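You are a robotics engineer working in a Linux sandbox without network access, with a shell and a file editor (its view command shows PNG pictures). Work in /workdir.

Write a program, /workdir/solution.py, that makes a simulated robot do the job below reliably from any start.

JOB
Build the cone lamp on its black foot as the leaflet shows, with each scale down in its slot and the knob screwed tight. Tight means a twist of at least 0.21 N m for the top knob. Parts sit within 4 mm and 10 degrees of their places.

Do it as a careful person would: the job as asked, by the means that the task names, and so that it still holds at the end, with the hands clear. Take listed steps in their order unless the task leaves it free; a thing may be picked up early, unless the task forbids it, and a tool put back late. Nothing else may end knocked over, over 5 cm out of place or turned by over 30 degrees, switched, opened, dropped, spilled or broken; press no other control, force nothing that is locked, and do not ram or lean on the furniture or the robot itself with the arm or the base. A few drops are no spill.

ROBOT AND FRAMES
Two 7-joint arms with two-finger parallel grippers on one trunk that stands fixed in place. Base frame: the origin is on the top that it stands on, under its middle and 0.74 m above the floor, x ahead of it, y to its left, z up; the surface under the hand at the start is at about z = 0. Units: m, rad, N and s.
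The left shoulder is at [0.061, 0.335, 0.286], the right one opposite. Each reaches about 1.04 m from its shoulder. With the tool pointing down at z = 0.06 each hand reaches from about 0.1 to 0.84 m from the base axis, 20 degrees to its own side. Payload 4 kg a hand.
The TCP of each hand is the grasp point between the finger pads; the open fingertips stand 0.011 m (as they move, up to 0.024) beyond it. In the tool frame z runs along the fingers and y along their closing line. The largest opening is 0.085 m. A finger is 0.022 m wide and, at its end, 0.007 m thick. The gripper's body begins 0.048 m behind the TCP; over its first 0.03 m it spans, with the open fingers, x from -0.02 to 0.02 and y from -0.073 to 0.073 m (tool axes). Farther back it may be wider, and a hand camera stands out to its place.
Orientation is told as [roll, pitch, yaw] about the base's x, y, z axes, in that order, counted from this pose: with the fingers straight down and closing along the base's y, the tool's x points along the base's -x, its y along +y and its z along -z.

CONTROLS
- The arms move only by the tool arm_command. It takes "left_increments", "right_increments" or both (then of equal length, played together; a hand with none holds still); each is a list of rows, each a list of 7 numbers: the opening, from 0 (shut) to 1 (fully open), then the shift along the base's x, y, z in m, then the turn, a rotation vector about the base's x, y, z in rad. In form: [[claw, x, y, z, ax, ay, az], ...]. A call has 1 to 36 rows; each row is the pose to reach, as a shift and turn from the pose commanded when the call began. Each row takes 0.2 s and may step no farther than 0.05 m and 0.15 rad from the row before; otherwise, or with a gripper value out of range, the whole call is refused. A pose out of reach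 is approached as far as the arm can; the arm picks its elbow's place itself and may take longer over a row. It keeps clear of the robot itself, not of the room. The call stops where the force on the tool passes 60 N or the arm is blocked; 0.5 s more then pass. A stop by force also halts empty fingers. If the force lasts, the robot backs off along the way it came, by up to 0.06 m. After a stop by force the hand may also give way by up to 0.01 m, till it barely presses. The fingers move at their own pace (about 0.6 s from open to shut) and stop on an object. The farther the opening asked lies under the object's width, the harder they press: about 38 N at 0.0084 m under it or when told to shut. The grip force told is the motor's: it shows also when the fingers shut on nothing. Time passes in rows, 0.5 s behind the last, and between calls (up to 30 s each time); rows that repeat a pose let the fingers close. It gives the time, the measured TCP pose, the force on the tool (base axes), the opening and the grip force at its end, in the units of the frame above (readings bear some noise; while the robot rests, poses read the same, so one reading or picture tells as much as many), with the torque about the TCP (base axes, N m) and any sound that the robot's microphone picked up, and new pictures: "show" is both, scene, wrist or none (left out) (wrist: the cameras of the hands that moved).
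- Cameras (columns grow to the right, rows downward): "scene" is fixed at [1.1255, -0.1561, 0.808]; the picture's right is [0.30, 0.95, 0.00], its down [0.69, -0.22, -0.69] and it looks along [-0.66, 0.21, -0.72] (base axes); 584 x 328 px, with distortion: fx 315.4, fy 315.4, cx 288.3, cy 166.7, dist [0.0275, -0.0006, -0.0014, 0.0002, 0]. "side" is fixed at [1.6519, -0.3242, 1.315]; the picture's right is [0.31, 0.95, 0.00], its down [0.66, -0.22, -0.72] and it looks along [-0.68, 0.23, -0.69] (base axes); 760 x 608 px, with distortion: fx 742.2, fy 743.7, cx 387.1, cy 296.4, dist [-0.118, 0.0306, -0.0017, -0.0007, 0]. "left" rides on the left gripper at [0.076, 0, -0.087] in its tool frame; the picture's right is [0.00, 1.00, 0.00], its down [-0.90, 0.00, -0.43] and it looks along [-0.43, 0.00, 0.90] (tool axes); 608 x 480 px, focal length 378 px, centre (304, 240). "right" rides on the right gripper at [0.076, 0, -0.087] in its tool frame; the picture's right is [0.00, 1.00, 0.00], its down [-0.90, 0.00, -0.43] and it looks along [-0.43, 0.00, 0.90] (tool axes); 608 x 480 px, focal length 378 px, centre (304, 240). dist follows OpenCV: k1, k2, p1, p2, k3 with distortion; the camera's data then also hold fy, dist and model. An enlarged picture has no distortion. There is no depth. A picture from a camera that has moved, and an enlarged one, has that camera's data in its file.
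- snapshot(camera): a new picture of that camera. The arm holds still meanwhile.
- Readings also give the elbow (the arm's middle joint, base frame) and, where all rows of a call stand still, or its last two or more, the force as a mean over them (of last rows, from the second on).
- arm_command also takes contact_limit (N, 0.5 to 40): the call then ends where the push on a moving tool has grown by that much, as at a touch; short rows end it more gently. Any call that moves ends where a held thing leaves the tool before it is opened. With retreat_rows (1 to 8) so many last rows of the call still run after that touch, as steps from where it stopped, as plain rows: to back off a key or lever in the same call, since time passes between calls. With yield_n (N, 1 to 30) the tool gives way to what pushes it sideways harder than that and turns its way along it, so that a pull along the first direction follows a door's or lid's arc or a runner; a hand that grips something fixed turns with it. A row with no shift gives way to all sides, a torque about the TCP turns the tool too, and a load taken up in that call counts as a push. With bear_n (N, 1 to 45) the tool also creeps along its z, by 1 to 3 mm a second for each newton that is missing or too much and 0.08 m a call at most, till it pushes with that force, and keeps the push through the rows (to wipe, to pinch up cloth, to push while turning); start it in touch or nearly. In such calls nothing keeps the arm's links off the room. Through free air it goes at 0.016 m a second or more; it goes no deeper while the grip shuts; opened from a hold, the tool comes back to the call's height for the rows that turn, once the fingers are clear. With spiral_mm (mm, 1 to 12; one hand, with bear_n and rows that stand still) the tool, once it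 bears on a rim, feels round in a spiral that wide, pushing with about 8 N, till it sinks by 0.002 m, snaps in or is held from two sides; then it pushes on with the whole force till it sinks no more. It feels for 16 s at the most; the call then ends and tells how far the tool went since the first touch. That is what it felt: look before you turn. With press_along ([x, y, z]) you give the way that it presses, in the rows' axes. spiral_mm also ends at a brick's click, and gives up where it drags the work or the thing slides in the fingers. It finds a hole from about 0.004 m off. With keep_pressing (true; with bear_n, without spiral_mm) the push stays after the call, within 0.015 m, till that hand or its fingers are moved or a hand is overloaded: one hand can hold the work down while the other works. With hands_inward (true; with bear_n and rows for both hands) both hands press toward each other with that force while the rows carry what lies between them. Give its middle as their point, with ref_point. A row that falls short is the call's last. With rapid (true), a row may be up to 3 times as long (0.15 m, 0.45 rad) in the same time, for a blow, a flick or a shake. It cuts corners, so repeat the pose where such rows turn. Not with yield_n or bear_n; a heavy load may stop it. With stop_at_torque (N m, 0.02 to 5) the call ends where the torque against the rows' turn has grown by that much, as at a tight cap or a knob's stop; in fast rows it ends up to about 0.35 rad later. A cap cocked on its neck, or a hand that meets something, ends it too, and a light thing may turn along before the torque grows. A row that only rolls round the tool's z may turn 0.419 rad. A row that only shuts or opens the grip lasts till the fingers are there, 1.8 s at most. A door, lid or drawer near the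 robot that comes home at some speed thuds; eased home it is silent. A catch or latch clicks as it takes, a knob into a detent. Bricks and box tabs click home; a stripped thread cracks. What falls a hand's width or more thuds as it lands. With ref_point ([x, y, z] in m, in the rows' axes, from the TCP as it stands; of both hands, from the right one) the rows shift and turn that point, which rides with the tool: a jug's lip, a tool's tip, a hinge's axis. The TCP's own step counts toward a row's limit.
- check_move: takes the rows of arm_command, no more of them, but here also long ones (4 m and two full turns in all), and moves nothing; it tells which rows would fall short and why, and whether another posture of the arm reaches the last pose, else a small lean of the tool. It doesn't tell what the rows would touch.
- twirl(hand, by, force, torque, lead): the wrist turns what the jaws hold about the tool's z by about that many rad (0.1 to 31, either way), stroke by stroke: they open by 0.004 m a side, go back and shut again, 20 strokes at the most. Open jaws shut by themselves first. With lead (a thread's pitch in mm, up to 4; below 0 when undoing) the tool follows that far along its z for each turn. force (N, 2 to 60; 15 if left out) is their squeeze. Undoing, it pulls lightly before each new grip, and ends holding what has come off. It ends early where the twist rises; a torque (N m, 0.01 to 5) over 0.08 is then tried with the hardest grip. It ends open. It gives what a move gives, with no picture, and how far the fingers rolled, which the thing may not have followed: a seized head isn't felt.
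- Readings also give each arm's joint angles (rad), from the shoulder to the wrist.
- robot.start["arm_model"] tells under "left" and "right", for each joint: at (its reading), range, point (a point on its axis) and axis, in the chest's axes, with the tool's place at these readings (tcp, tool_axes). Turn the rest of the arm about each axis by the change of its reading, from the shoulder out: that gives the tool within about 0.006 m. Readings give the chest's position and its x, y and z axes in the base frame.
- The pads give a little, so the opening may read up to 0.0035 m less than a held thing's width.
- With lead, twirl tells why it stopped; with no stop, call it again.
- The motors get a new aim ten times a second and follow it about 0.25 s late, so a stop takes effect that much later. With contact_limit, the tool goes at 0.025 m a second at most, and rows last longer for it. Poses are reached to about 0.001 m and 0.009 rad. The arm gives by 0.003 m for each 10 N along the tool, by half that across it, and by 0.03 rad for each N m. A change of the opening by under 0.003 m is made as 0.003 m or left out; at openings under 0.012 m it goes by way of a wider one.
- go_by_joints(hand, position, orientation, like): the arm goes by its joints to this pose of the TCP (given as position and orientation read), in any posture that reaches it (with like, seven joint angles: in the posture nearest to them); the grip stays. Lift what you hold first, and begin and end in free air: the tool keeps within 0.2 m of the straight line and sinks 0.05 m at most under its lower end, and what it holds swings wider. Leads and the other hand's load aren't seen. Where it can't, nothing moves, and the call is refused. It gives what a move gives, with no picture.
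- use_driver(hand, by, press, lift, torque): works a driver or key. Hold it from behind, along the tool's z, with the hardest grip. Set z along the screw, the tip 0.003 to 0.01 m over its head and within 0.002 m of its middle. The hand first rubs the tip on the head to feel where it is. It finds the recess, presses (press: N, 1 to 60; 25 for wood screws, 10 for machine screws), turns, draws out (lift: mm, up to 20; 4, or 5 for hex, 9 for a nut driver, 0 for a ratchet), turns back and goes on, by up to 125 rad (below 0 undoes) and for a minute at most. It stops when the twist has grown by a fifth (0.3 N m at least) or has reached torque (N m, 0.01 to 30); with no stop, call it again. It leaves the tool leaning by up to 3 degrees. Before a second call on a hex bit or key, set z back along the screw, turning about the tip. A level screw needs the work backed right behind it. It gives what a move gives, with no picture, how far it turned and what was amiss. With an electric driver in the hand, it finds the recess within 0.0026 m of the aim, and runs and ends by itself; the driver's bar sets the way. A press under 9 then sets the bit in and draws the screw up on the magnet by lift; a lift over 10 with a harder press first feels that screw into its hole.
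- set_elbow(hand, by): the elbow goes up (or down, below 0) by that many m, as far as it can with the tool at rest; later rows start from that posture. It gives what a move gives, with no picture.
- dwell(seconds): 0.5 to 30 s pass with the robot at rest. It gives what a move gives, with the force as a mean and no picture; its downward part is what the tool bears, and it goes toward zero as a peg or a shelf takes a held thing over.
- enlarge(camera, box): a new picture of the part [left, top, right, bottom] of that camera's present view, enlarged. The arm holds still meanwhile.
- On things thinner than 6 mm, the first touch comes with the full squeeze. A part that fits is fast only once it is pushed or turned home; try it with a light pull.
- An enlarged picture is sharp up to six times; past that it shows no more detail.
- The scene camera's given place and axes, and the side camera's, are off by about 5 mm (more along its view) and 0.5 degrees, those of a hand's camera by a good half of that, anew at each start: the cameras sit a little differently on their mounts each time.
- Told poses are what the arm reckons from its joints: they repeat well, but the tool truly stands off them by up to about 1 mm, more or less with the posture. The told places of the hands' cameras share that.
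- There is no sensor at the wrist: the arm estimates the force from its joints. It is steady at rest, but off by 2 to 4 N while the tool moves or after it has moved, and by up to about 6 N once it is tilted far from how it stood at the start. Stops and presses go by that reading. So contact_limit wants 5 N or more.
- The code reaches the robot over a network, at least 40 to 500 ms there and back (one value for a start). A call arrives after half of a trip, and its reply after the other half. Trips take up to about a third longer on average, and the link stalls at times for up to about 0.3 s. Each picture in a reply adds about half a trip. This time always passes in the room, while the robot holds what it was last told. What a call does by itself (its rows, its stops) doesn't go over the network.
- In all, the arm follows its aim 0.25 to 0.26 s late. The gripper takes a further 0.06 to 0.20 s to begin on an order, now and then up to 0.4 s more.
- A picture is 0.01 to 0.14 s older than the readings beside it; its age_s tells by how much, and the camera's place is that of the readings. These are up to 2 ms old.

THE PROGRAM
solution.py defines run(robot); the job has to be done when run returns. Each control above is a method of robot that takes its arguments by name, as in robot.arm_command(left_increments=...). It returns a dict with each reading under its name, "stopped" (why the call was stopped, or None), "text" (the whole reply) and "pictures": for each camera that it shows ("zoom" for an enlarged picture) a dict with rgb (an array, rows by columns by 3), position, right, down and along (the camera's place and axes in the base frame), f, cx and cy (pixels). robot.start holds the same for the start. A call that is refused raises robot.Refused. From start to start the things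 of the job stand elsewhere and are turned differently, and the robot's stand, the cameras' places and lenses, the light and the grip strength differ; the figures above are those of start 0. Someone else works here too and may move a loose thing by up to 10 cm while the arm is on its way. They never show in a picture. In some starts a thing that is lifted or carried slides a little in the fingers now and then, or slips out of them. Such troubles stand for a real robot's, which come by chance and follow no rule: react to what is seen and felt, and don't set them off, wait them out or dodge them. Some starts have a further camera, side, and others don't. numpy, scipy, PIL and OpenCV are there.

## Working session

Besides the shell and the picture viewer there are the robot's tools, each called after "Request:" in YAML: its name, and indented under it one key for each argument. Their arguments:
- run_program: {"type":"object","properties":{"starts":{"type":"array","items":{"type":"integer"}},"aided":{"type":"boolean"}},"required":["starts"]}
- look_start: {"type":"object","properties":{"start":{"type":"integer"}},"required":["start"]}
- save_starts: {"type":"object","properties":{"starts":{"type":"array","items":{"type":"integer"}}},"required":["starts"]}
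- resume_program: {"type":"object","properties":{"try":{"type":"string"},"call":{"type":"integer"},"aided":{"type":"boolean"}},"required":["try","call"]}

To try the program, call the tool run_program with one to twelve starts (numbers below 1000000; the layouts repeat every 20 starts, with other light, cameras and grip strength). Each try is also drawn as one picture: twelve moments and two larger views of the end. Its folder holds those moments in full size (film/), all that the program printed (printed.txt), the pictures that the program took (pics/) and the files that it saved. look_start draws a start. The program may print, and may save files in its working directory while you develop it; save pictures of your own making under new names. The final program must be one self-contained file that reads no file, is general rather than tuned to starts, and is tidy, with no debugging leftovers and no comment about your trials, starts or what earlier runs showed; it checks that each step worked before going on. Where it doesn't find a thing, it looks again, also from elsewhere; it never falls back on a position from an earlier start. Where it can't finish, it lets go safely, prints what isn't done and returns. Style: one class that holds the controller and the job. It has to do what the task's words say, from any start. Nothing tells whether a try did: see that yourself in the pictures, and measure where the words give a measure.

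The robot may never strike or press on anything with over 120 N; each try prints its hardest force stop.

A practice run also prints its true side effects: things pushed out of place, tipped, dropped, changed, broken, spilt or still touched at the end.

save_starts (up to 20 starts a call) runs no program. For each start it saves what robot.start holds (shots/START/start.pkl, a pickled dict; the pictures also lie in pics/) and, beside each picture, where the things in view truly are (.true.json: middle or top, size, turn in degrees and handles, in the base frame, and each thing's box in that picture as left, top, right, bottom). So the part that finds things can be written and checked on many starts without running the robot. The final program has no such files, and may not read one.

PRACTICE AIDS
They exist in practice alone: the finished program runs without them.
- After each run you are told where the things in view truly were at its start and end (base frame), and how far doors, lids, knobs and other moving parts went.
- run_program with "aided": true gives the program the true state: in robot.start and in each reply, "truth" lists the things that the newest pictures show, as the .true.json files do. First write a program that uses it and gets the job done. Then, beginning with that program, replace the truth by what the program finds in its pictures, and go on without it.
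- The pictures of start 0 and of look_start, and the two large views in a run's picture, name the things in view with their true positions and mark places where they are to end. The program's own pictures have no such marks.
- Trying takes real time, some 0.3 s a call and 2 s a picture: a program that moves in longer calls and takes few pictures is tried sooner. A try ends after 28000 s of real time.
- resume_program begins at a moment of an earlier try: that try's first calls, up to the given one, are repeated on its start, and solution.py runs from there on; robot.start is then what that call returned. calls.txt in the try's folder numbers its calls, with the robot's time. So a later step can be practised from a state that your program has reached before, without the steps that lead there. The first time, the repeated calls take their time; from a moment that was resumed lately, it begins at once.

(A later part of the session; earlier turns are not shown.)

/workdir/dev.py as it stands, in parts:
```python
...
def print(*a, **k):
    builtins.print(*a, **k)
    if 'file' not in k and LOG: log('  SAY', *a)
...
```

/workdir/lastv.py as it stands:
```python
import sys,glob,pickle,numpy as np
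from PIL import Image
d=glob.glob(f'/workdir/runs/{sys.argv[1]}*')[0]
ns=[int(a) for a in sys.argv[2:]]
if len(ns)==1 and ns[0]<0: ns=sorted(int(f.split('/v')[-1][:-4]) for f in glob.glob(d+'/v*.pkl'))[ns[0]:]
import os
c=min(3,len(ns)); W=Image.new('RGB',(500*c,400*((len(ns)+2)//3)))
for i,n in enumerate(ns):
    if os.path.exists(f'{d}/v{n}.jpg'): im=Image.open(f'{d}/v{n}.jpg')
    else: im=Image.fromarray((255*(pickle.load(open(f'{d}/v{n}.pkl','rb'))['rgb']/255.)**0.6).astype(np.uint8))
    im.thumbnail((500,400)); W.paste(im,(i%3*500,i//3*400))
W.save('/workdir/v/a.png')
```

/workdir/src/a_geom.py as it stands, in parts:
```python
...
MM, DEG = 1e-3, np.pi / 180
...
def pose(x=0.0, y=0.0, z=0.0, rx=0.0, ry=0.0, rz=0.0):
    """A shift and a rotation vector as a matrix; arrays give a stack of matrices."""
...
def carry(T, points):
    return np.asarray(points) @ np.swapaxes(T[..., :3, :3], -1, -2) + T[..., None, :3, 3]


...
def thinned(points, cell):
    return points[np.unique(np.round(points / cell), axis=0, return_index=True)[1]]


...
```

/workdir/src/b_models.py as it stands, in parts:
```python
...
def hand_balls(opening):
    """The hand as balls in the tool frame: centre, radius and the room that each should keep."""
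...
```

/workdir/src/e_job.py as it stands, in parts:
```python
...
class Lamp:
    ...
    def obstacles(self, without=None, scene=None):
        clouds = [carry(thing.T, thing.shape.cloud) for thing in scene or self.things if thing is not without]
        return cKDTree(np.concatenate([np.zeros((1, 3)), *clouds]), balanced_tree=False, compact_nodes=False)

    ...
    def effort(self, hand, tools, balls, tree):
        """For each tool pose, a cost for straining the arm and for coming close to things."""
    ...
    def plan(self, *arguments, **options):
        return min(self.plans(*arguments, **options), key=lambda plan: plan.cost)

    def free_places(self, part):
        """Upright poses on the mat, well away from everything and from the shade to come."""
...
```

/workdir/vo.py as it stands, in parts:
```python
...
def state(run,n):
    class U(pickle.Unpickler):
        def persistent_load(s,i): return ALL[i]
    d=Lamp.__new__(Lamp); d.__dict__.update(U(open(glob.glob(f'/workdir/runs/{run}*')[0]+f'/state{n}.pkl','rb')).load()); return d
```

Request:
run_program:
  starts: [6,10,14,15,17,18,19,33,27,25,32,24]

```text
start 6: the program ran to its end; ended at 1355 s after 612 calls; force stops 0; side effects: none; picture: runs/029_start6/film.png
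truly, at the start (base frame, m): light sleeve middle [0.725, 0.06, 0.016], turned 138.0 degrees; large lamp ring middle [0.651, -0.064, 0.029], turned 135.0 degrees; large veneer scale middle [0.743, -0.135, 0.069], turned 135.0 degrees; large veneer scale middle [0.673, -0.206, 0.069], turned 135.0 degrees; large veneer scale middle [0.602, -0.277, 0.069], turned 135.0 degrees; large veneer scale middle [0.791, -0.183, 0.069], turned -45.0 degrees; large veneer scale middle [0.72, -0.253, 0.069], turned -45.0 degrees; large veneer scale middle [0.65, -0.324, 0.069], turned -45.0 degrees; medium lamp ring middle [0.493, -0.172, 0.027], turned 93.0 degrees; medium veneer scale middle [0.28, 0.328, 0.078], turned 135.0 degrees; medium veneer scale middle [0.209, 0.258, 0.078], turned 135.0 degrees; medium veneer scale middle [0.138, 0.187, 0.078], turned 135.0 degrees; medium veneer scale middle [0.335, 0.273, 0.078], turned -45.0 degrees; medium veneer scale middle [0.265, 0.202, 0.078], turned -45.0 degrees; medium veneer scale middle [0.194, 0.131, 0.078], turned -45.0 degrees; small lamp ring middle [0.561, 0.024, 0.014], turned 68.0 degrees
truly, at the end (base frame, m): light sleeve middle [0.439, -0.028, 0.071], turned 61.0 degrees; large lamp ring middle [0.439, -0.028, 0.134], turned -167.0 degrees; large veneer scale middle [0.377, -0.043, 0.092], turned -166.0 degrees; large veneer scale middle [0.5, -0.014, 0.092], turned 14.0 degrees; large veneer scale middle [0.42, -0.089, 0.092], turned -106.0 degrees; large veneer scale middle [0.395, 0.018, 0.092], turned 134.0 degrees; large veneer scale middle [0.457, 0.033, 0.092], turned 73.0 degrees; large veneer scale middle [0.483, -0.074, 0.092], turned -47.0 degrees; medium lamp ring middle [0.439, -0.028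, 0.171], turned 15.0 degrees; medium veneer scale middle [0.496, -0.043, 0.141], turned -15.0 degrees; medium veneer scale middle [0.48, 0.014, 0.141], turned 46.0 degrees; medium veneer scale middle [0.423, 0.029, 0.141], turned 105.0 degrees; medium veneer scale middle [0.381, -0.014, 0.141], turned 165.0 degrees; medium veneer scale middle [0.397, -0.07, 0.141], turned -135.0 degrees; medium veneer scale middle [0.454, -0.085, 0.141], turned -75.0 degrees; small lamp ring middle [0.439, -0.028, 0.194], turned 15.0 degrees
The lamp is built and the knob is tight.

start 10: the program ran to its end; ended at 1289 s after 594 calls; force stops 0; side effects: none; picture: runs/029_start10/film.png
truly, at the start (base frame, m): light sleeve middle [0.543, 0.033, 0.052], turned 27.0 degrees; large lamp ring middle [0.651, -0.064, 0.029], turned 135.0 degrees; large veneer scale middle [0.743, -0.135, 0.069], turned 135.0 degrees; large veneer scale middle [0.673, -0.206, 0.069], turned 135.0 degrees; large veneer scale middle [0.602, -0.277, 0.069], turned 135.0 degrees; large veneer scale middle [0.791, -0.183, 0.069], turned -45.0 degrees; large veneer scale middle [0.72, -0.253, 0.069], turned -45.0 degrees; large veneer scale middle [0.65, -0.324, 0.069], turned -45.0 degrees; medium lamp ring middle [0.511, -0.172, 0.027], turned 36.0 degrees; medium veneer scale middle [0.28, 0.328, 0.078], turned 135.0 degrees; medium veneer scale middle [0.209, 0.258, 0.078], turned 135.0 degrees; medium veneer scale middle [0.138, 0.187, 0.078], turned 135.0 degrees; medium veneer scale middle [0.335, 0.273, 0.078], turned -45.0 degrees; medium veneer scale middle [0.265, 0.202, 0.078], turned -45.0 degrees; medium veneer scale middle [0.194, 0.131, 0.078], turned -45.0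 degrees; small lamp ring middle [0.602, 0.124, 0.011], turned 139.0 degrees
truly, at the end (base frame, m): light sleeve middle [0.439, -0.029, 0.071], turned 26.0 degrees; large lamp ring middle [0.439, -0.029, 0.134], turned -165.0 degrees; large veneer scale middle [0.377, -0.045, 0.092], turned -164.0 degrees; large veneer scale middle [0.456, 0.033, 0.092], turned 75.0 degrees; large veneer scale middle [0.484, -0.074, 0.092], turned -46.0 degrees; large veneer scale middle [0.394, 0.017, 0.092], turned 135.0 degrees; large veneer scale middle [0.501, -0.012, 0.092], turned 15.0 degrees; large veneer scale middle [0.422, -0.09, 0.092], turned -106.0 degrees; medium lamp ring middle [0.439, -0.029, 0.171], turned -45.0 degrees; medium veneer scale middle [0.382, -0.013, 0.141], turned 165.0 degrees; medium veneer scale middle [0.396, -0.07, 0.141], turned -136.0 degrees; medium veneer scale middle [0.454, -0.086, 0.141], turned -75.0 degrees; medium veneer scale middle [0.496, -0.043, 0.141], turned -14.0 degrees; medium veneer scale middle [0.48, 0.013, 0.141], turned 46.0 degrees; medium veneer scale middle [0.423, 0.029, 0.141], turned 105.0 degrees; small lamp ring middle [0.439, -0.029, 0.194], turned 134.0 degrees
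The lamp is built and the knob is tight.

start 14: the program ran to its end; ended at 1232 s after 606 calls; force stops 0; side effects: none; picture: runs/029_start14/film.png
truly, at the start (base frame, m): light sleeve middle [0.523, 0.031, 0.052], turned -94.0 degrees; large lamp ring middle [0.651, -0.064, 0.029], turned 135.0 degrees; large veneer scale middle [0.743, -0.135, 0.069], turned 135.0 degrees; large veneer scale middle [0.673, -0.206, 0.069], turned 135.0 degrees; large veneer scale middle [0.602, -0.277, 0.069], turned 135.0 degrees; large veneer scale middle [0.791, -0.183, 0.069], turned -45.0 degrees; large veneer scale middle [0.72, -0.253, 0.069], turned -45.0 degrees; large veneer scale middle [0.65, -0.324, 0.069], turned -45.0 degrees; medium lamp ring middle [0.53, -0.117, 0.027], turned -44.0 degrees; medium veneer scale middle [0.28, 0.328, 0.078], turned 135.0 degrees; medium veneer scale middle [0.209, 0.258, 0.078], turned 135.0 degrees; medium veneer scale middle [0.138, 0.187, 0.078], turned 135.0 degrees; medium veneer scale middle [0.335, 0.273, 0.078], turned -45.0 degrees; medium veneer scale middle [0.265, 0.202, 0.078], turned -45.0 degrees; medium veneer scale middle [0.194, 0.131, 0.078], turned -45.0 degrees; small lamp ring middle [0.614, 0.111, 0.011], turned -55.0 degrees
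truly, at the end (base frame, m): light sleeve middle [0.439, -0.028, 0.071], turned -102.0 degrees; large lamp ring middle [0.439, -0.028, 0.134], turned -164.0 degrees; large veneer scale middle [0.377, -0.046, 0.092], turned -164.0 degrees; large veneer scale middle [0.423, -0.09, 0.092], turned -104.0 degrees; large veneer scale middle [0.454, 0.033, 0.092], turned 75.0 degrees; large veneer scale middle [0.393, 0.016, 0.092], turned 136.0 degrees; large veneer scale middle [0.484, -0.073, 0.092], turned -45.0 degrees; large veneer scale middle [0.5, -0.011, 0.092], turned 16.0 degrees; medium lamp ring middle [0.439, -0.028, 0.171], turned -104.0 degrees; medium veneer scale middle [0.423, 0.029, 0.141], turned 104.0 degrees; medium veneer scale middle [0.398, -0.071, 0.141], turned -133.0 degrees; medium veneer scale middle [0.496, -0.042, 0.141], turned -14.0 degrees; medium veneer scale middle [0.455, -0.085, 0.141], turned -74.0 degrees; medium veneer scale middle [0.48, 0.014, 0.141], turned 46.0 degrees; medium veneer scale middle [0.381, -0.014, 0.141], turned 166.0 degrees; small lamp ring middle [0.439, -0.028, 0.194], turned 14.0 degrees
The lamp is built and the knob is tight.

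start 15: the program ran to its end; ended at 1125 s after 621 calls; force stops 0; side effects: none; picture: runs/029_start15/film.png
truly, at the start (base frame, m): light sleeve middle [0.61, 0.09, 0.052], turned 43.0 degrees; large lamp ring middle [0.639, -0.039, 0.029], turned 16.0 degrees; large veneer scale middle [0.743, -0.135, 0.069], turned 135.0 degrees; large veneer scale middle [0.673, -0.206, 0.069], turned 135.0 degrees; large veneer scale middle [0.602, -0.277, 0.069], turned 135.0 degrees; large veneer scale middle [0.791, -0.183, 0.069], turned -45.0 degrees; large veneer scale middle [0.72, -0.253, 0.069], turned -45.0 degrees; large veneer scale middle [0.65, -0.324, 0.069], turned -45.0 degrees; medium lamp ring middle [0.509, -0.165, 0.027], turned -101.0 degrees; medium veneer scale middle [0.28, 0.328, 0.078], turned 135.0 degrees; medium veneer scale middle [0.209, 0.258, 0.078], turned 135.0 degrees; medium veneer scale middle [0.138, 0.187, 0.078], turned 135.0 degrees; medium veneer scale middle [0.335, 0.273, 0.078], turned -45.0 degrees; medium veneer scale middle [0.265, 0.202, 0.078], turned -45.0 degrees; medium veneer scale middle [0.194, 0.131, 0.078], turned -45.0 degrees; small lamp ring middle [0.387, 0.315, 0.014], turned 11.0 degrees
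truly, at the end (base frame, m): light sleeve middle [0.438, -0.028, 0.071], turned 38.0 degrees; large lamp ring middle [0.438, -0.028, 0.134], turned 76.0 degrees; large veneer scale middle [0.377, -0.046, 0.092], turned -163.0 degrees; large veneer scale middle [0.484, -0.072, 0.092], turned -46.0 degrees; large veneer scale middle [0.5, -0.01, 0.092], turned 16.0 degrees; large veneer scale middle [0.393, 0.016, 0.092], turned 135.0 degrees; large veneer scale middle [0.423, -0.09, 0.092], turned -104.0 degrees; large veneer scale middle [0.454, 0.034, 0.092], turned 77.0 degrees; medium lamp ring middle [0.439, -0.028, 0.171], turned -165.0 degrees; medium veneer scale middle [0.382, -0.013, 0.141], turned 165.0 degrees; medium veneer scale middle [0.496, -0.042, 0.141], turned -14.0 degrees; medium veneer scale middle [0.397, -0.07, 0.141], turned -135.0 degrees; medium veneer scale middle [0.455, -0.085, 0.141], turned -75.0 degrees; medium veneer scale middle [0.423, 0.03, 0.141], turned 105.0 degrees; medium veneer scale middle [0.48, 0.015, 0.141], turned 45.0 degrees; small lamp ring middle [0.439, -0.028, 0.194], turned 14.0 degrees
The lamp is built and the knob is tight.

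start 17: the program ran to its end; ended at 105 s after 59 calls; force stops 0; side effects: none; picture: runs/029_start17/film.png
truly, at the start (base frame, m): light sleeve middle [0.54, 0.013, 0.052], turned 175.0 degrees; large lamp ring middle [0.651, -0.064, 0.029], turned 135.0 degrees; large veneer scale middle [0.743, -0.135, 0.069], turned 135.0 degrees; large veneer scale middle [0.673, -0.206, 0.069], turned 135.0 degrees; large veneer scale middle [0.602, -0.277, 0.069], turned 135.0 degrees; large veneer scale middle [0.791, -0.183, 0.069], turned -45.0 degrees; large veneer scale middle [0.72, -0.253, 0.069], turned -45.0 degrees; large veneer scale middle [0.65, -0.324, 0.069], turned -45.0 degrees; medium lamp ring middle [0.572, -0.165, 0.027], turned -56.0 degrees; medium veneer scale middle [0.28, 0.328, 0.078], turned 135.0 degrees; medium veneer scale middle [0.209, 0.258, 0.078], turned 135.0 degrees; medium veneer scale middle [0.138, 0.187, 0.078], turned 135.0 degrees; medium veneer scale middle [0.335, 0.273, 0.078], turned -45.0 degrees; medium veneer scale middle [0.265, 0.202, 0.078], turned -45.0 degrees; medium veneer scale middle [0.194, 0.131, 0.078], turned -45.0 degrees; small lamp ring middle [0.329, 0.053, 0.014], turned 64.0 degrees
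truly, at the end (base frame, m): light sleeve middle [0.54, 0.013, 0.052], turned 175.0 degrees; large lamp ring middle [0.651, -0.064, 0.029], turned 135.0 degrees; large veneer scale middle [0.743, -0.135, 0.069], turned 135.0 degrees; large veneer scale middle [0.673, -0.206, 0.069], turned 135.0 degrees; large veneer scale middle [0.602, -0.277, 0.069], turned 135.0 degrees; large veneer scale middle [0.791, -0.183, 0.069], turned -45.0 degrees; large veneer scale middle [0.72, -0.253, 0.069], turned -45.0 degrees; large veneer scale middle [0.65, -0.324, 0.069], turned -45.0 degrees; medium lamp ring middle [0.572, -0.165, 0.027], turned -56.0 degrees; medium veneer scale middle [0.28, 0.328, 0.078], turned 135.0 degrees; medium veneer scale middle [0.209, 0.258, 0.078], turned 135.0 degrees; medium veneer scale middle [0.138, 0.187, 0.078], turned 135.0 degrees; medium veneer scale middle [0.335, 0.273, 0.078], turned -45.0 degrees; medium veneer scale middle [0.265, 0.202, 0.078], turned -45.0 degrees; medium veneer scale middle [0.194, 0.131, 0.078], turned -45.0 degrees; small lamp ring middle [0.329, 0.053, 0.014], turned 64.0 degrees
Trying again: there is no way to take the small ring.
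Trying again: there is no way to take the small ring.
Trying again: there is no way to take the small ring.
Trying again: there is no way to take the small ring.
Stopping: there is no way to take the small ring. Not done: making room, the sleeve, the large ring, the large scales, the medium ring, the medium scales, the small ring, the small scales, the knob, tightening the knob.

start 18: the program ran to its end; ended at 1132 s after 603 calls; force stops 0; side effects: none; picture: runs/029_start18/film.png
truly, at the start (base frame, m): light sleeve middle [0.683, 0.103, 0.017], turned -52.0 degrees; large lamp ring middle [0.668, -0.078, 0.029], turned -42.0 degrees; large veneer scale middle [0.743, -0.135, 0.069], turned 135.0 degrees; large veneer scale middle [0.673, -0.206, 0.069], turned 135.0 degrees; large veneer scale middle [0.602, -0.277, 0.069], turned 135.0 degrees; large veneer scale middle [0.791, -0.183, 0.069], turned -45.0 degrees; large veneer scale middle [0.72, -0.253, 0.069], turned -45.0 degrees; large veneer scale middle [0.65, -0.324, 0.069], turned -45.0 degrees; medium lamp ring middle [0.559, -0.172, 0.027], turned 157.0 degrees; medium veneer scale middle [0.28, 0.328, 0.078], turned 135.0 degrees; medium veneer scale middle [0.209, 0.258, 0.078], turned 135.0 degrees; medium veneer scale middle [0.138, 0.187, 0.078], turned 135.0 degrees; medium veneer scale middle [0.335, 0.273, 0.078], turned -45.0 degrees; medium veneer scale middle [0.265, 0.202, 0.078], turned -45.0 degrees; medium veneer scale middle [0.194, 0.131, 0.078], turned -45.0 degrees; small lamp ring middle [0.469, 0.105, 0.014], turned -71.0 degrees
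truly, at the end (base frame, m): light sleeve middle [0.438, -0.028, 0.071], turned 14.0 degrees; large lamp ring middle [0.439, -0.028, 0.134], turned 15.0 degrees; large veneer scale middle [0.377, -0.045, 0.092], turned -163.0 degrees; large veneer scale middle [0.456, 0.033, 0.092], turned 73.0 degrees; large veneer scale middle [0.5, -0.012, 0.092], turned 15.0 degrees; large veneer scale middle [0.394, 0.017, 0.092], turned 133.0 degrees; large veneer scale middle [0.484, -0.073, 0.092], turned -45.0 degrees; large veneer scale middle [0.423, -0.09, 0.092], turned -104.0 degrees; medium lamp ring middle [0.439, -0.028, 0.171], turned 135.0 degrees; medium veneer scale middle [0.495, -0.043, 0.141], turned -15.0 degrees; medium veneer scale middle [0.453, -0.085, 0.141], turned -75.0 degrees; medium veneer scale middle [0.396, -0.069, 0.141], turned -135.0 degrees; medium veneer scale middle [0.381, -0.012, 0.141], turned 164.0 degrees; medium veneer scale middle [0.423, 0.029, 0.141], turned 105.0 degrees; medium veneer scale middle [0.48, 0.014, 0.141], turned 45.0 degrees; small lamp ring middle [0.439, -0.028, 0.194], turned 14.0 degrees
The lamp is built and the knob is tight.

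start 19: the program ran to its end; ended at 1217 s after 602 calls; force stops 0; side effects: none; picture: runs/029_start19/film.png
truly, at the start (base frame, m): light sleeve middle [0.346, -0.073, 0.052], turned -142.0 degrees; large lamp ring middle [0.651, -0.064, 0.029], turned 135.0 degrees; large veneer scale middle [0.743, -0.135, 0.069], turned 135.0 degrees; large veneer scale middle [0.673, -0.206, 0.069], turned 135.0 degrees; large veneer scale middle [0.602, -0.277, 0.069], turned 135.0 degrees; large veneer scale middle [0.791, -0.183, 0.069], turned -45.0 degrees; large veneer scale middle [0.72, -0.253, 0.069], turned -45.0 degrees; large veneer scale middle [0.65, -0.324, 0.069], turned -45.0 degrees; medium lamp ring middle [0.487, -0.177, 0.027], turned 110.0 degrees; medium veneer scale middle [0.28, 0.328, 0.078], turned 135.0 degrees; medium veneer scale middle [0.209, 0.258, 0.078], turned 135.0 degrees; medium veneer scale middle [0.138, 0.187, 0.078], turned 135.0 degrees; medium veneer scale middle [0.335, 0.273, 0.078], turned -45.0 degrees; medium veneer scale middle [0.265, 0.202, 0.078], turned -45.0 degrees; medium veneer scale middle [0.194, 0.131, 0.078], turned -45.0 degrees; small lamp ring middle [0.553, 0.151, 0.014], turned -74.0 degrees
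truly, at the end (base frame, m): light sleeve middle [0.438, -0.029, 0.071], turned -169.0 degrees; large lamp ring middle [0.439, -0.028, 0.134], turned -165.0 degrees; large veneer scale middle [0.377, -0.044, 0.092], turned -167.0 degrees; large veneer scale middle [0.5, -0.012, 0.092], turned 15.0 degrees; large veneer scale middle [0.484, -0.073, 0.092], turned -45.0 degrees; large veneer scale middle [0.394, 0.017, 0.092], turned 134.0 degrees; large veneer scale middle [0.423, -0.09, 0.092], turned -103.0 degrees; large veneer scale middle [0.455, 0.033, 0.092], turned 76.0 degrees; medium lamp ring middle [0.439, -0.029, 0.171], turned -164.0 degrees; medium veneer scale middle [0.455, -0.086, 0.141], turned -74.0 degrees; medium veneer scale middle [0.48, 0.014, 0.141], turned 46.0 degrees; medium veneer scale middle [0.423, 0.028, 0.141], turned 106.0 degrees; medium veneer scale middle [0.381, -0.013, 0.141], turned 164.0 degrees; medium veneer scale middle [0.397, -0.071, 0.141], turned -136.0 degrees; medium veneer scale middle [0.496, -0.043, 0.141], turned -13.0 degrees; small lamp ring middle [0.439, -0.029, 0.194], turned 14.0 degrees
The lamp is built and the knob is tight.

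start 33: the program ran to its end; ended at 1346 s after 673 calls; force stops 0; side effects: none; picture: runs/029_start33/film.png
truly, at the start (base frame, m): light sleeve middle [0.635, 0.069, 0.052], turned -137.0 degrees; large lamp ring middle [0.651, -0.064, 0.029], turned 135.0 degrees; large veneer scale middle [0.743, -0.135, 0.069], turned 135.0 degrees; large veneer scale middle [0.673, -0.206, 0.069], turned 135.0 degrees; large veneer scale middle [0.602, -0.277, 0.069], turned 135.0 degrees; large veneer scale middle [0.791, -0.183, 0.069], turned -45.0 degrees; large veneer scale middle [0.72, -0.253, 0.069], turned -45.0 degrees; large veneer scale middle [0.65, -0.324, 0.069], turned -45.0 degrees; medium lamp ring middle [0.541, -0.173, 0.027], turned 135.0 degrees; medium veneer scale middle [0.28, 0.328, 0.078], turned 135.0 degrees; medium veneer scale middle [0.209, 0.258, 0.078], turned 135.0 degrees; medium veneer scale middle [0.138, 0.187, 0.078], turned 135.0 degrees; medium veneer scale middle [0.335, 0.273, 0.078], turned -45.0 degrees; medium veneer scale middle [0.265, 0.202, 0.078], turned -45.0 degrees; medium veneer scale middle [0.194, 0.131, 0.078], turned -45.0 degrees; small lamp ring middle [0.409, 0.124, 0.014], turned 113.0 degrees
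truly, at the end (base frame, m): light sleeve middle [0.438, -0.028, 0.071], turned -143.0 degrees; large lamp ring middle [0.439, -0.028, 0.134], turned -165.0 degrees; large veneer scale middle [0.377, -0.045, 0.092], turned -164.0 degrees; large veneer scale middle [0.455, 0.033, 0.092], turned 75.0 degrees; large veneer scale middle [0.483, -0.074, 0.092], turned -45.0 degrees; large veneer scale middle [0.394, 0.017, 0.092], turned 135.0 degrees; large veneer scale middle [0.422, -0.09, 0.092], turned -106.0 degrees; large veneer scale middle [0.5, -0.012, 0.092], turned 15.0 degrees; medium lamp ring middle [0.438, -0.028, 0.171], turned -162.0 degrees; medium veneer scale middle [0.381, -0.016, 0.141], turned 167.0 degrees; medium veneer scale middle [0.399, -0.072, 0.141], turned -133.0 degrees; medium veneer scale middle [0.478, 0.016, 0.141], turned 48.0 degrees; medium veneer scale middle [0.496, -0.04, 0.141], turned -12.0 degrees; medium veneer scale middle [0.42, 0.028, 0.141], turned 108.0 degrees; medium veneer scale middle [0.457, -0.084, 0.141], turned -72.0 degrees; small lamp ring middle [0.438, -0.028, 0.194], turned 15.0 degrees
The lamp is built and the knob is tight.

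start 27: the program ran to its end; ended at 1259 s after 597 calls; force stops 0; side effects: none; picture: runs/029_start27/film.png
truly, at the start (base frame, m): light sleeve middle [0.479, 0.223, 0.052], turned -56.0 degrees; large lamp ring middle [0.625, -0.112, 0.029], turned -37.0 degrees; large veneer scale middle [0.743, -0.135, 0.069], turned 135.0 degrees; large veneer scale middle [0.673, -0.206, 0.069], turned 135.0 degrees; large veneer scale middle [0.602, -0.277, 0.069], turned 135.0 degrees; large veneer scale middle [0.791, -0.183, 0.069], turned -45.0 degrees; large veneer scale middle [0.72, -0.253, 0.069], turned -45.0 degrees; large veneer scale middle [0.65, -0.324, 0.069], turned -45.0 degrees; medium lamp ring middle [0.504, -0.189, 0.027], turned 150.0 degrees; medium veneer scale middle [0.28, 0.328, 0.078], turned 135.0 degrees; medium veneer scale middle [0.209, 0.258, 0.078], turned 135.0 degrees; medium veneer scale middle [0.138, 0.187, 0.078], turned 135.0 degrees; medium veneer scale middle [0.335, 0.273, 0.078], turned -45.0 degrees; medium veneer scale middle [0.265, 0.202, 0.078], turned -45.0 degrees; medium veneer scale middle [0.194, 0.131, 0.078], turned -45.0 degrees; small lamp ring middle [0.556, 0.055, 0.014], turned -167.0 degrees
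truly, at the end (base frame, m): light sleeve middle [0.438, -0.028, 0.071], turned -64.0 degrees; large lamp ring middle [0.438, -0.028, 0.134], turned 15.0 degrees; large veneer scale middle [0.377, -0.045, 0.092], turned -165.0 degrees; large veneer scale middle [0.455, 0.033, 0.092], turned 75.0 degrees; large veneer scale middle [0.5, -0.012, 0.092], turned 15.0 degrees; large veneer scale middle [0.393, 0.017, 0.092], turned 135.0 degrees; large veneer scale middle [0.422, -0.09, 0.092], turned -105.0 degrees; large veneer scale middle [0.484, -0.073, 0.092], turned -46.0 degrees; medium lamp ring middle [0.438, -0.028, 0.171], turned 76.0 degrees; medium veneer scale middle [0.381, -0.014, 0.141], turned 166.0 degrees; medium veneer scale middle [0.48, 0.014, 0.141], turned 46.0 degrees; medium veneer scale middle [0.422, 0.028, 0.141], turned 106.0 degrees; medium veneer scale middle [0.496, -0.043, 0.141], turned -15.0 degrees; medium veneer scale middle [0.455, -0.085, 0.141], turned -74.0 degrees; medium veneer scale middle [0.398, -0.071, 0.141], turned -134.0 degrees; small lamp ring middle [0.438, -0.028, 0.194], turned -104.0 degrees
The lamp is built and the knob is tight.

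start 25: the program ran to its end; ended at 1170 s after 630 calls; force stops 0; side effects: none; picture: runs/029_start25/film.png
truly, at the start (base frame, m): light sleeve middle [0.704, 0.086, 0.017], turned -47.0 degrees; large lamp ring middle [0.618, -0.028, 0.029], turned 42.0 degrees; large veneer scale middle [0.743, -0.135, 0.069], turned 135.0 degrees; large veneer scale middle [0.673, -0.206, 0.069], turned 135.0 degrees; large veneer scale middle [0.602, -0.277, 0.069], turned 135.0 degrees; large veneer scale middle [0.791, -0.183, 0.069], turned -45.0 degrees; large veneer scale middle [0.72, -0.254, 0.069], turned -45.0 degrees; large veneer scale middle [0.65, -0.324, 0.069], turned -45.0 degrees; medium lamp ring middle [0.522, -0.204, 0.027], turned 171.0 degrees; medium veneer scale middle [0.28, 0.328, 0.078], turned 135.0 degrees; medium veneer scale middle [0.209, 0.258, 0.078], turned 135.0 degrees; medium veneer scale middle [0.138, 0.187, 0.078], turned 135.0 degrees; medium veneer scale middle [0.335, 0.273, 0.078], turned -45.0 degrees; medium veneer scale middle [0.265, 0.202, 0.078], turned -45.0 degrees; medium veneer scale middle [0.194, 0.131, 0.078], turned -45.0 degrees; small lamp ring middle [0.489, 0.079, 0.014], turned -110.0 degrees
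truly, at the end (base frame, m): light sleeve middle [0.439, -0.028, 0.071], turned -29.0 degrees; large lamp ring middle [0.439, -0.029, 0.134], turned 75.0 degrees; large veneer scale middle [0.377, -0.045, 0.092], turned -165.0 degrees; large veneer scale middle [0.422, -0.09, 0.092], turned -105.0 degrees; large veneer scale middle [0.484, -0.074, 0.092], turned -46.0 degrees; large veneer scale middle [0.394, 0.016, 0.092], turned 136.0 degrees; large veneer scale middle [0.456, 0.033, 0.092], turned 74.0 degrees; large veneer scale middle [0.501, -0.013, 0.092], turned 14.0 degrees; medium lamp ring middle [0.439, -0.029, 0.171], turned 135.0 degrees; medium veneer scale middle [0.496, -0.044, 0.141], turned -15.0 degrees; medium veneer scale middle [0.481, 0.013, 0.141], turned 45.0 degrees; medium veneer scale middle [0.424, 0.028, 0.141], turned 105.0 degrees; medium veneer scale middle [0.382, -0.014, 0.141], turned 165.0 degrees; medium veneer scale middle [0.454, -0.086, 0.141], turned -75.0 degrees; medium veneer scale middle [0.397, -0.071, 0.141], turned -135.0 degrees; small lamp ring middle [0.439, -0.029, 0.194], turned -165.0 degrees
The lamp is built and the knob is tight.

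start 32: the program ran to its end; ended at 1069 s after 585 calls; force stops 0; side effects: none; picture: runs/029_start32/film.png
truly, at the start (base frame, m): light sleeve middle [0.599, 0.026, 0.052], turned -148.0 degrees; large lamp ring middle [0.65, -0.081, 0.029], turned 117.0 degrees; large veneer scale middle [0.708, -0.17, 0.069], turned 135.0 degrees; large veneer scale middle [0.637, -0.241, 0.069], turned 135.0 degrees; large veneer scale middle [0.567, -0.312, 0.069], turned 135.0 degrees; large veneer scale middle [0.756, -0.218, 0.069], turned -45.0 degrees; large veneer scale middle [0.685, -0.289, 0.069], turned -45.0 degrees; large veneer scale middle [0.614, -0.36, 0.069], turned -45.0 degrees; medium lamp ring middle [0.547, -0.176, 0.027], turned -60.0 degrees; medium veneer scale middle [0.244, 0.293, 0.078], turned 135.0 degrees; medium veneer scale middle [0.174, 0.222, 0.078], turned 135.0 degrees; medium veneer scale middle [0.103, 0.151, 0.078], turned 135.0 degrees; medium veneer scale middle [0.3, 0.238, 0.078], turned -45.0 degrees; medium veneer scale middle [0.229, 0.167, 0.078], turned -45.0 degrees; medium veneer scale middle [0.158, 0.096, 0.078], turned -45.0 degrees; small lamp ring middle [0.513, 0.046, 0.014], turned 135.0 degrees
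truly, at the end (base frame, m): light sleeve middle [0.403, -0.063, 0.071], turned -167.0 degrees; large lamp ring middle [0.403, -0.063, 0.134], turned 76.0 degrees; large veneer scale middle [0.342, -0.081, 0.092], turned -163.0 degrees; large veneer scale middle [0.45, -0.107, 0.092], turned -41.0 degrees; large veneer scale middle [0.418, -0.002, 0.092], turned 76.0 degrees; large veneer scale middle [0.389, -0.125, 0.092], turned -104.0 degrees; large veneer scale middle [0.357, -0.02, 0.092], turned 136.0 degrees; large veneer scale middle [0.464, -0.045, 0.092], turned 17.0 degrees; medium lamp ring middle [0.403, -0.064, 0.171], turned 16.0 degrees; medium veneer scale middle [0.461, -0.078, 0.141], turned -14.0 degrees; medium veneer scale middle [0.388, -0.007, 0.141], turned 105.0 degrees; medium veneer scale middle [0.362, -0.106, 0.141], turned -134.0 degrees; medium veneer scale middle [0.346, -0.049, 0.141], turned 165.0 degrees; medium veneer scale middle [0.444, -0.021, 0.141], turned 46.0 degrees; medium veneer scale middle [0.419, -0.12, 0.141], turned -74.0 degrees; small lamp ring middle [0.403, -0.064, 0.194], turned 14.0 degrees
Trying again: the medium ring slipped out of the fingers.
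The lamp is built and the knob is tight.

start 24: the program ran to its end; ended at 1290 s after 604 calls; force stops 0; side effects: none; picture: runs/029_start24/film.png
truly, at the start (base frame, m): light sleeve middle [0.601, 0.028, 0.052], turned 135.0 degrees; large lamp ring middle [0.679, -0.038, 0.029], turned 123.0 degrees; large veneer scale middle [0.743, -0.135, 0.069], turned 135.0 degrees; large veneer scale middle [0.673, -0.206, 0.069], turned 135.0 degrees; large veneer scale middle [0.602, -0.277, 0.069], turned 135.0 degrees; large veneer scale middle [0.791, -0.183, 0.069], turned -45.0 degrees; large veneer scale middle [0.72, -0.253, 0.069], turned -45.0 degrees; large veneer scale middle [0.65, -0.324, 0.069], turned -45.0 degrees; medium lamp ring middle [0.52, -0.158, 0.027], turned -97.0 degrees; medium veneer scale middle [0.28, 0.328, 0.078], turned 135.0 degrees; medium veneer scale middle [0.209, 0.258, 0.078], turned 135.0 degrees; medium veneer scale middle [0.138, 0.187, 0.078], turned 135.0 degrees; medium veneer scale middle [0.335, 0.273, 0.078], turned -45.0 degrees; medium veneer scale middle [0.265, 0.202, 0.078], turned -45.0 degrees; medium veneer scale middle [0.194, 0.131, 0.078], turned -45.0 degrees; small lamp ring middle [0.565, 0.117, 0.014], turned -59.0 degrees
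truly, at the end (base frame, m): light sleeve middle [0.439, -0.029, 0.071], turned 129.0 degrees; large lamp ring middle [0.439, -0.028, 0.134], turned 74.0 degrees; large veneer scale middle [0.377, -0.043, 0.092], turned -167.0 degrees; large veneer scale middle [0.501, -0.013, 0.092], turned 14.0 degrees; large veneer scale middle [0.483, -0.074, 0.092], turned -46.0 degrees; large veneer scale middle [0.394, 0.017, 0.092], turned 134.0 degrees; large veneer scale middle [0.421, -0.089, 0.092], turned -106.0 degrees; large veneer scale middle [0.457, 0.033, 0.092], turned 73.0 degrees; medium lamp ring middle [0.439, -0.028, 0.171], turned -166.0 degrees; medium veneer scale middle [0.382, -0.012, 0.141], turned 163.0 degrees; medium veneer scale middle [0.396, -0.069, 0.141], turned -138.0 degrees; medium veneer scale middle [0.453, -0.086, 0.141], turned -76.0 degrees; medium veneer scale middle [0.496, -0.044, 0.141], turned -15.0 degrees; medium veneer scale middle [0.424, 0.029, 0.141], turned 104.0 degrees; medium veneer scale middle [0.481, 0.013, 0.141], turned 44.0 degrees; small lamp ring middle [0.439, -0.028, 0.194], turned -107.0 degrees
The lamp is built and the knob is tight.
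```

View /workdir/runs/029_start25/film.png

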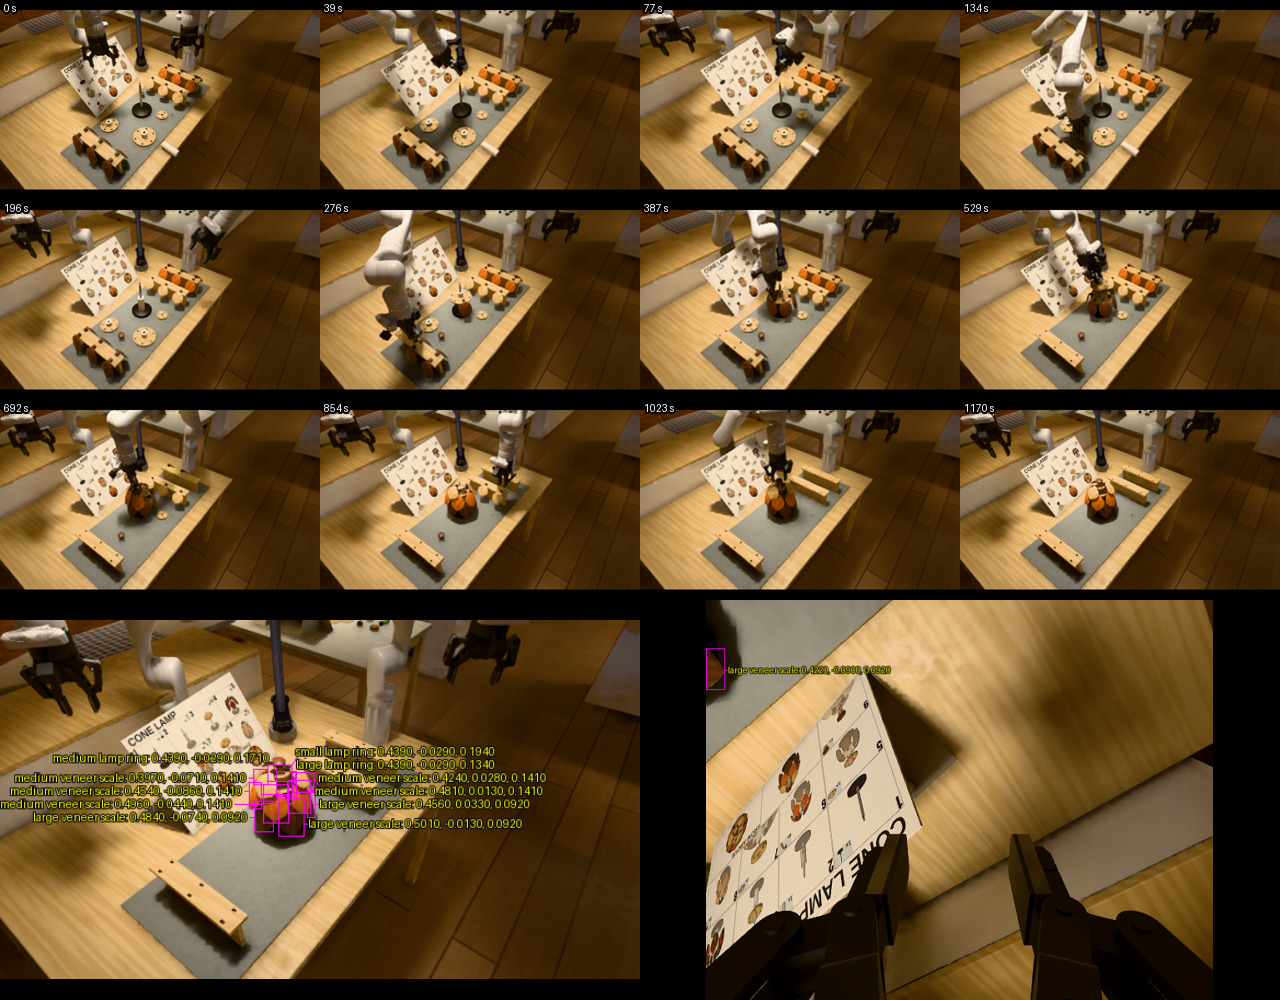

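```bash
cd /workdir; for d in runs/029_*; do echo "== $d $(grep -c . $d/log.txt) $(tail -1 $d/log.txt)"; grep -hE "SAY|^search|^follow|^set_aside|^drag|^hand_over|leant|twirl|go_by" $d/log.txt | cut -c1-200 | sed 's/  */ /g' | grep -v "lamp is built" | sed -E 's/the fingers rolled/rolled/' | cut -c1-130; done
```

```text
== runs/029_start10 376 end #594 t=1288 cpu=29
 #567 twirl ['fingers rolled: 16.057', 'strokes: 6']
 #577 twirl ['fingers rolled: 16.057', 'strokes: 6']
 #587 twirl the twist at the wrist rose to the torque asked for ['fingers rolled: 5.952', 'strokes: 4', 'stopped: the twist at the
== runs/029_start14 382 end #606 t=1232 cpu=30
 #579 twirl ['fingers rolled: 16.057', 'strokes: 6']
 #589 twirl ['fingers rolled: 16.057', 'strokes: 6']
 #599 twirl the twist at the wrist rose to the torque asked for ['fingers rolled: 5.952', 'strokes: 4', 'stopped: the twist at the
== runs/029_start15 395 end #621 t=1125 cpu=30
 #594 twirl ['fingers rolled: 16.057', 'strokes: 6']
 #604 twirl ['fingers rolled: 16.057', 'strokes: 6']
 #614 twirl the twist at the wrist rose to the torque asked for ['fingers rolled: 5.515', 'strokes: 4', 'stopped: the twist at the
== runs/029_start17 57 end #59 t=105 cpu=16
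set_aside small ring #57 t=88 cpu=12
drag small ring #57 t=88 cpu=12
 SAY Trying again: there is no way to take the small ring.
set_aside small ring #57 t=88 cpu=13
drag small ring #57 t=88 cpu=13
 SAY Trying again: there is no way to take the small ring.
set_aside small ring #57 t=88 cpu=14
drag small ring #57 t=88 cpu=14
 SAY Trying again: there is no way to take the small ring.
set_aside small ring #57 t=88 cpu=15
drag small ring #57 t=88 cpu=15
 SAY Trying again: there is no way to take the small ring.
set_aside small ring #57 t=88 cpu=16
drag small ring #57 t=88 cpu=16
 SAY Stopping: there is no way to take the small ring. Not done: making room, the sleeve, the large ring, the large scales, the me
== runs/029_start18 383 end #603 t=1132 cpu=30
 #576 twirl ['fingers rolled: 16.057', 'strokes: 6']
 #586 twirl ['fingers rolled: 16.057', 'strokes: 6']
 #596 twirl the twist at the wrist rose to the torque asked for ['fingers rolled: 5.515', 'strokes: 4', 'stopped: the twist at the
== runs/029_start19 381 end #602 t=1216 cpu=29
 #575 twirl ['fingers rolled: 16.057', 'strokes: 6']
 #585 twirl ['fingers rolled: 16.057', 'strokes: 6']
 #595 twirl the twist at the wrist rose to the torque asked for ['fingers rolled: 5.952', 'strokes: 4', 'stopped: the twist at the
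== runs/029_start24 387 end #604 t=1290 cpu=29
 #577 twirl ['fingers rolled: 16.057', 'strokes: 6']
 #587 twirl ['fingers rolled: 16.057', 'strokes: 6']
 #597 twirl the twist at the wrist rose to the torque asked for ['fingers rolled: 5.952', 'strokes: 4', 'stopped: the twist at the
== runs/029_start25 387 end #630 t=1170 cpu=31
set_aside knob #61 t=95 cpu=12
 #603 twirl ['fingers rolled: 16.057', 'strokes: 6']
 #613 twirl ['fingers rolled: 16.057', 'strokes: 6']
 #623 twirl the twist at the wrist rose to the torque asked for ['fingers rolled: 5.515', 'strokes: 4', 'stopped: the twist at the
== runs/029_start27 371 end #597 t=1259 cpu=29
 #570 twirl ['fingers rolled: 16.057', 'strokes: 6']
 #580 twirl ['fingers rolled: 16.057', 'strokes: 6']
 #590 twirl the twist at the wrist rose to the torque asked for ['fingers rolled: 5.952', 'strokes: 4', 'stopped: the twist at the
== runs/029_start32 370 end #585 t=1069 cpu=29
 SAY Trying again: the medium ring slipped out of the fingers.
 #564 twirl ['fingers rolled: 15.359', 'strokes: 6']
 #571 twirl ['fingers rolled: 15.359', 'strokes: 6']
 #578 twirl the twist at the wrist rose to the torque asked for ['fingers rolled: 7.016', 'strokes: 5', 'stopped: the twist at the
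== runs/029_start33 420 end #673 t=1346 cpu=32
set_aside small ring #63 t=108 cpu=12
set_aside knob #83 t=158 cpu=13
hand_over knob #83 t=158 cpu=14
 #646 twirl ['fingers rolled: 16.057', 'strokes: 6']
 #656 twirl ['fingers rolled: 16.057', 'strokes: 6']
 #666 twirl the twist at the wrist rose to the torque asked for ['fingers rolled: 5.952', 'strokes: 4', 'stopped: the twist at the
== runs/029_start6 373 end #612 t=1355 cpu=29
 #585 twirl ['fingers rolled: 16.057', 'strokes: 6']
 #595 twirl ['fingers rolled: 16.057', 'strokes: 6']
 #605 twirl the twist at the wrist rose to the torque asked for ['fingers rolled: 5.515', 'strokes: 4', 'stopped: the twist at the
```

```bash
cd /workdir && python - <<'EOF'
import json,glob,collections
c=collections.Counter()
for f in glob.glob('/workdir/shots/*/pics/*.true.json')+glob.glob('/workdir/start0/pics/*.true.json'):
    j=json.load(open(f))
    for x in j['things']:
        if 'ring' not in x['name'] and 'sleeve' not in x['name']: c[x['name'],x.get('yaw') if 'scale' not in x['name'] else 0]+=1
print(c, j.keys())
EOF
ls runs/029_start17/state*; cat > t8.py <<'EOF'
from vo import *
d=state('029_start17',57)
for t in d.things:
    if t.seat is None or t.seat is d.foot: print(t.shape.name, (inv(d.kit)@t.T)[:3,3].round(3))
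part=d.rings[2]; places=d.free_places(part); print((inv(d.kit)@places[::12])[:,:3,3])
start, others = part.T, d.obstacles(part)
load = carry(start, thinned(part.shape.cloud, 8 * MM))
for a in np.arange(18)*20:
    way=pose(rz=a*DEG)[:3,0]
    gap=others.query(load + np.outer((0.02, 0.035, 0.05), way)[:, None])[0].min()
    part.T = pose(*(0.05 * way)) @ start
    onward = d.plan(part, places, 0.03).cost
    shifts = np.outer(way, (0.011, 0.011, 0.036, 0.061, 0.061)) + np.outer((0, 0, 0.025), (1, 0, 0, 0, 1))
    paths = pose(*shifts)[:, None] @ start @ part.shape.touches
    c=[d.effort(h, paths, hand_balls(0), others) for h in d.hands]
    print('kit az',(a+45+180)%360-180,'gap',round(gap*1000),'onward',round(onward,1),[x[:,x.max(0).argmin()].round() for x in c])
EOF
python t8.py
```

```text
Counter({('large veneer scale', 0): 480, ('medium veneer scale', 0): 480}) dict_keys(['time_s', 'things'])
runs/029_start17/state57.pkl
foot [-0.   -0.04  0.  ]
rack [0.33 0.   0.1 ]
rack [-0.33  0.    0.1 ]
rack [-0.19 -0.    0.1 ]
leaflet [-0.  0.  0.]
large ring [0.17 0.09 0.01]
medium ring [ 0.19 -0.04  0.01]
small ring [ 0.17 -0.03 -0.  ]
sleeve [0.04 0.06 0.01]
knob [0.04 0.16 0.01]
[[-0.04  0.12  0.01]
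 [-0.06  0.12  0.01]
 [-0.02  0.12  0.01]]
kit az 45 gap 0 onward 195.0 [array([73., 82., 74.,  0.,  0.]), array([61., 81., 62.,  0.,  0.])]
kit az 65 gap 0 onward 195.0 [array([62., 74., 74.,  0.,  0.]), array([76., 75., 71.,  1.,  0.])]
kit az 85 gap 0 onward 195.0 [array([66., 82., 79., 78., 76.]), array([ 2., 81., 64., 81.,  0.])]
kit az 105 gap 1 onward 180.6 [array([ 0., 78., 62., 59.,  0.]), array([ 0., 79., 73., 59.,  0.])]
kit az 125 gap 0 onward 182.7 [array([ 0., 65., 58.,  0.,  0.]), array([ 0., 65., 58.,  0.,  0.])]
kit az 145 gap 0 onward 195.0 [array([ 0., 63.,  0.,  0.,  0.]), array([ 0., 63.,  0.,  0.,  0.])]
kit az 165 gap 1 onward 176.0 [array([ 0., 61.,  0.,  0.,  0.]), array([ 0., 61.,  0.,  0.,  0.])]
kit az -175 gap 0 onward 192.1 [array([ 0., 65., 57.,  0.,  0.]), array([ 0., 65., 57.,  0.,  0.])]
kit az -155 gap 1 onward 188.1 [array([ 2., 65., 62.,  0.,  0.]), array([ 2., 65., 62.,  0.,  0.])]
kit az -135 gap 0 onward 183.9 [array([ 1., 74., 72.,  0.,  0.]), array([ 1., 74., 72.,  1.,  0.])]
kit az -115 gap 0 onward 179.5 [array([77., 75., 75.,  0.,  0.]), array([77., 75., 75.,  0.,  0.])]
kit az -95 gap 0 onward 189.1 [array([59., 79., 61.,  0.,  0.]), array([59., 78., 61.,  0.,  0.])]
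kit az -75 gap 0 onward 195.0 [array([75., 79., 72., 78.,  1.]), array([74., 76., 70., 66.,  0.])]
kit az -55 gap 0 onward 195.0 [array([74., 79., 81., 74.,  0.]), array([70., 80., 77., 80.,  0.])]
kit az -35 gap 0 onward 195.0 [array([76., 78., 81., 66.,  0.]), array([76., 78., 81., 66.,  0.])]
kit az -15 gap 0 onward 195.0 [array([72., 79., 80., 64.,  0.]), array([74., 77., 78., 67.,  0.])]
kit az 5 gap 0 onward 195.0 [array([70., 79., 79., 69.,  0.]), array([70., 78., 79., 69.,  0.])]
kit az 25 gap 0 onward 195.0 [array([72., 78., 71., 77.,  0.]), array([76., 77., 60., 74.,  0.])]
```

```bash
cd /workdir && grep detect runs/029_start17/log.txt | cut -c1-140; grep -h detect runs/029_*/log.txt runs/024*/log.txt | awk '{for(i=1;i<=NF;i++) if($i=="share"){s=$(i+1);n=$(i+3)}; k=$2" "$3; sub(/ v[0-9]+/,"",k); m=s*n/(n+25); printf "%s:%.2f\n",k,m}' | sort | awk -F: '{a[$1]=a[$1]" "$2} END{for(k in a) print k, substr(a[k],1,70)}'; python lastv.py 029_start17 1 2 3 9 15
```

```text
    detect foot v3 [436.9 -33.4   3.6] yaw -0.0 lean 0.0 share 0.52 n 501
    detect rack of large scales v15 [ 696.8 -230.2  101.9] yaw 135.0 lean 0.1 share 0.74 n 935
    detect rack of medium scales v15 [237.  229.6 102.3] yaw 135.1 lean 0.2 share 0.82 n 823
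    detect rack of small scales v15 [332.4 134.  102.9] yaw -45.0 lean 0.2 share 0.78 n 1234
    detect large ring v15 [650.6 -64.   10.6] yaw 15.1 lean 0.0 share 0.93 n 1600
    detect medium ring v15 [ 572.1 -165.3   10.1] yaw 4.6 lean 0.5 share 0.92 n 1778
    detect small ring v15 [ 565.3 -147.4   -0.4] yaw 109.8 lean 1.1 share 0.61 n 176
    detect sleeve v15 [540.4  12.2  10.3] yaw 2.3 lean 0.2 share 0.78 n 709
    detect knob v15 [609.6  81.2   9.5] yaw 14.5 lean 4.6 share 0.84 n 571
rack of  0.48 0.54 0.57 0.58 0.58 0.61 0.61 0.61 0.62 0.62 0.62 0.63 0.64 0.64
medium ring  0.73 0.79 0.80 0.82 0.83 0.83 0.84 0.85 0.86 0.86 0.87 0.88 0.88 0.89
foot  0.46 0.50 0.50 0.51 0.53 0.53 0.54 0.54 0.56 0.57 0.57 0.57 0.57 0.57
small ring  0.00 0.31 0.53 0.66 0.71 0.76 0.77 0.77 0.79 0.80 0.80 0.81 0.82 0.84
knob  0.24 0.66 0.66 0.68 0.68 0.69 0.70 0.70 0.71 0.72 0.72 0.73 0.73 0.73
large ring  0.71 0.79 0.79 0.80 0.81 0.82 0.82 0.83 0.86 0.87 0.87 0.88 0.89 0.90
sleeve  0.57 0.62 0.62 0.63 0.63 0.64 0.64 0.66 0.70 0.70 0.70 0.71 0.72 0.72
```

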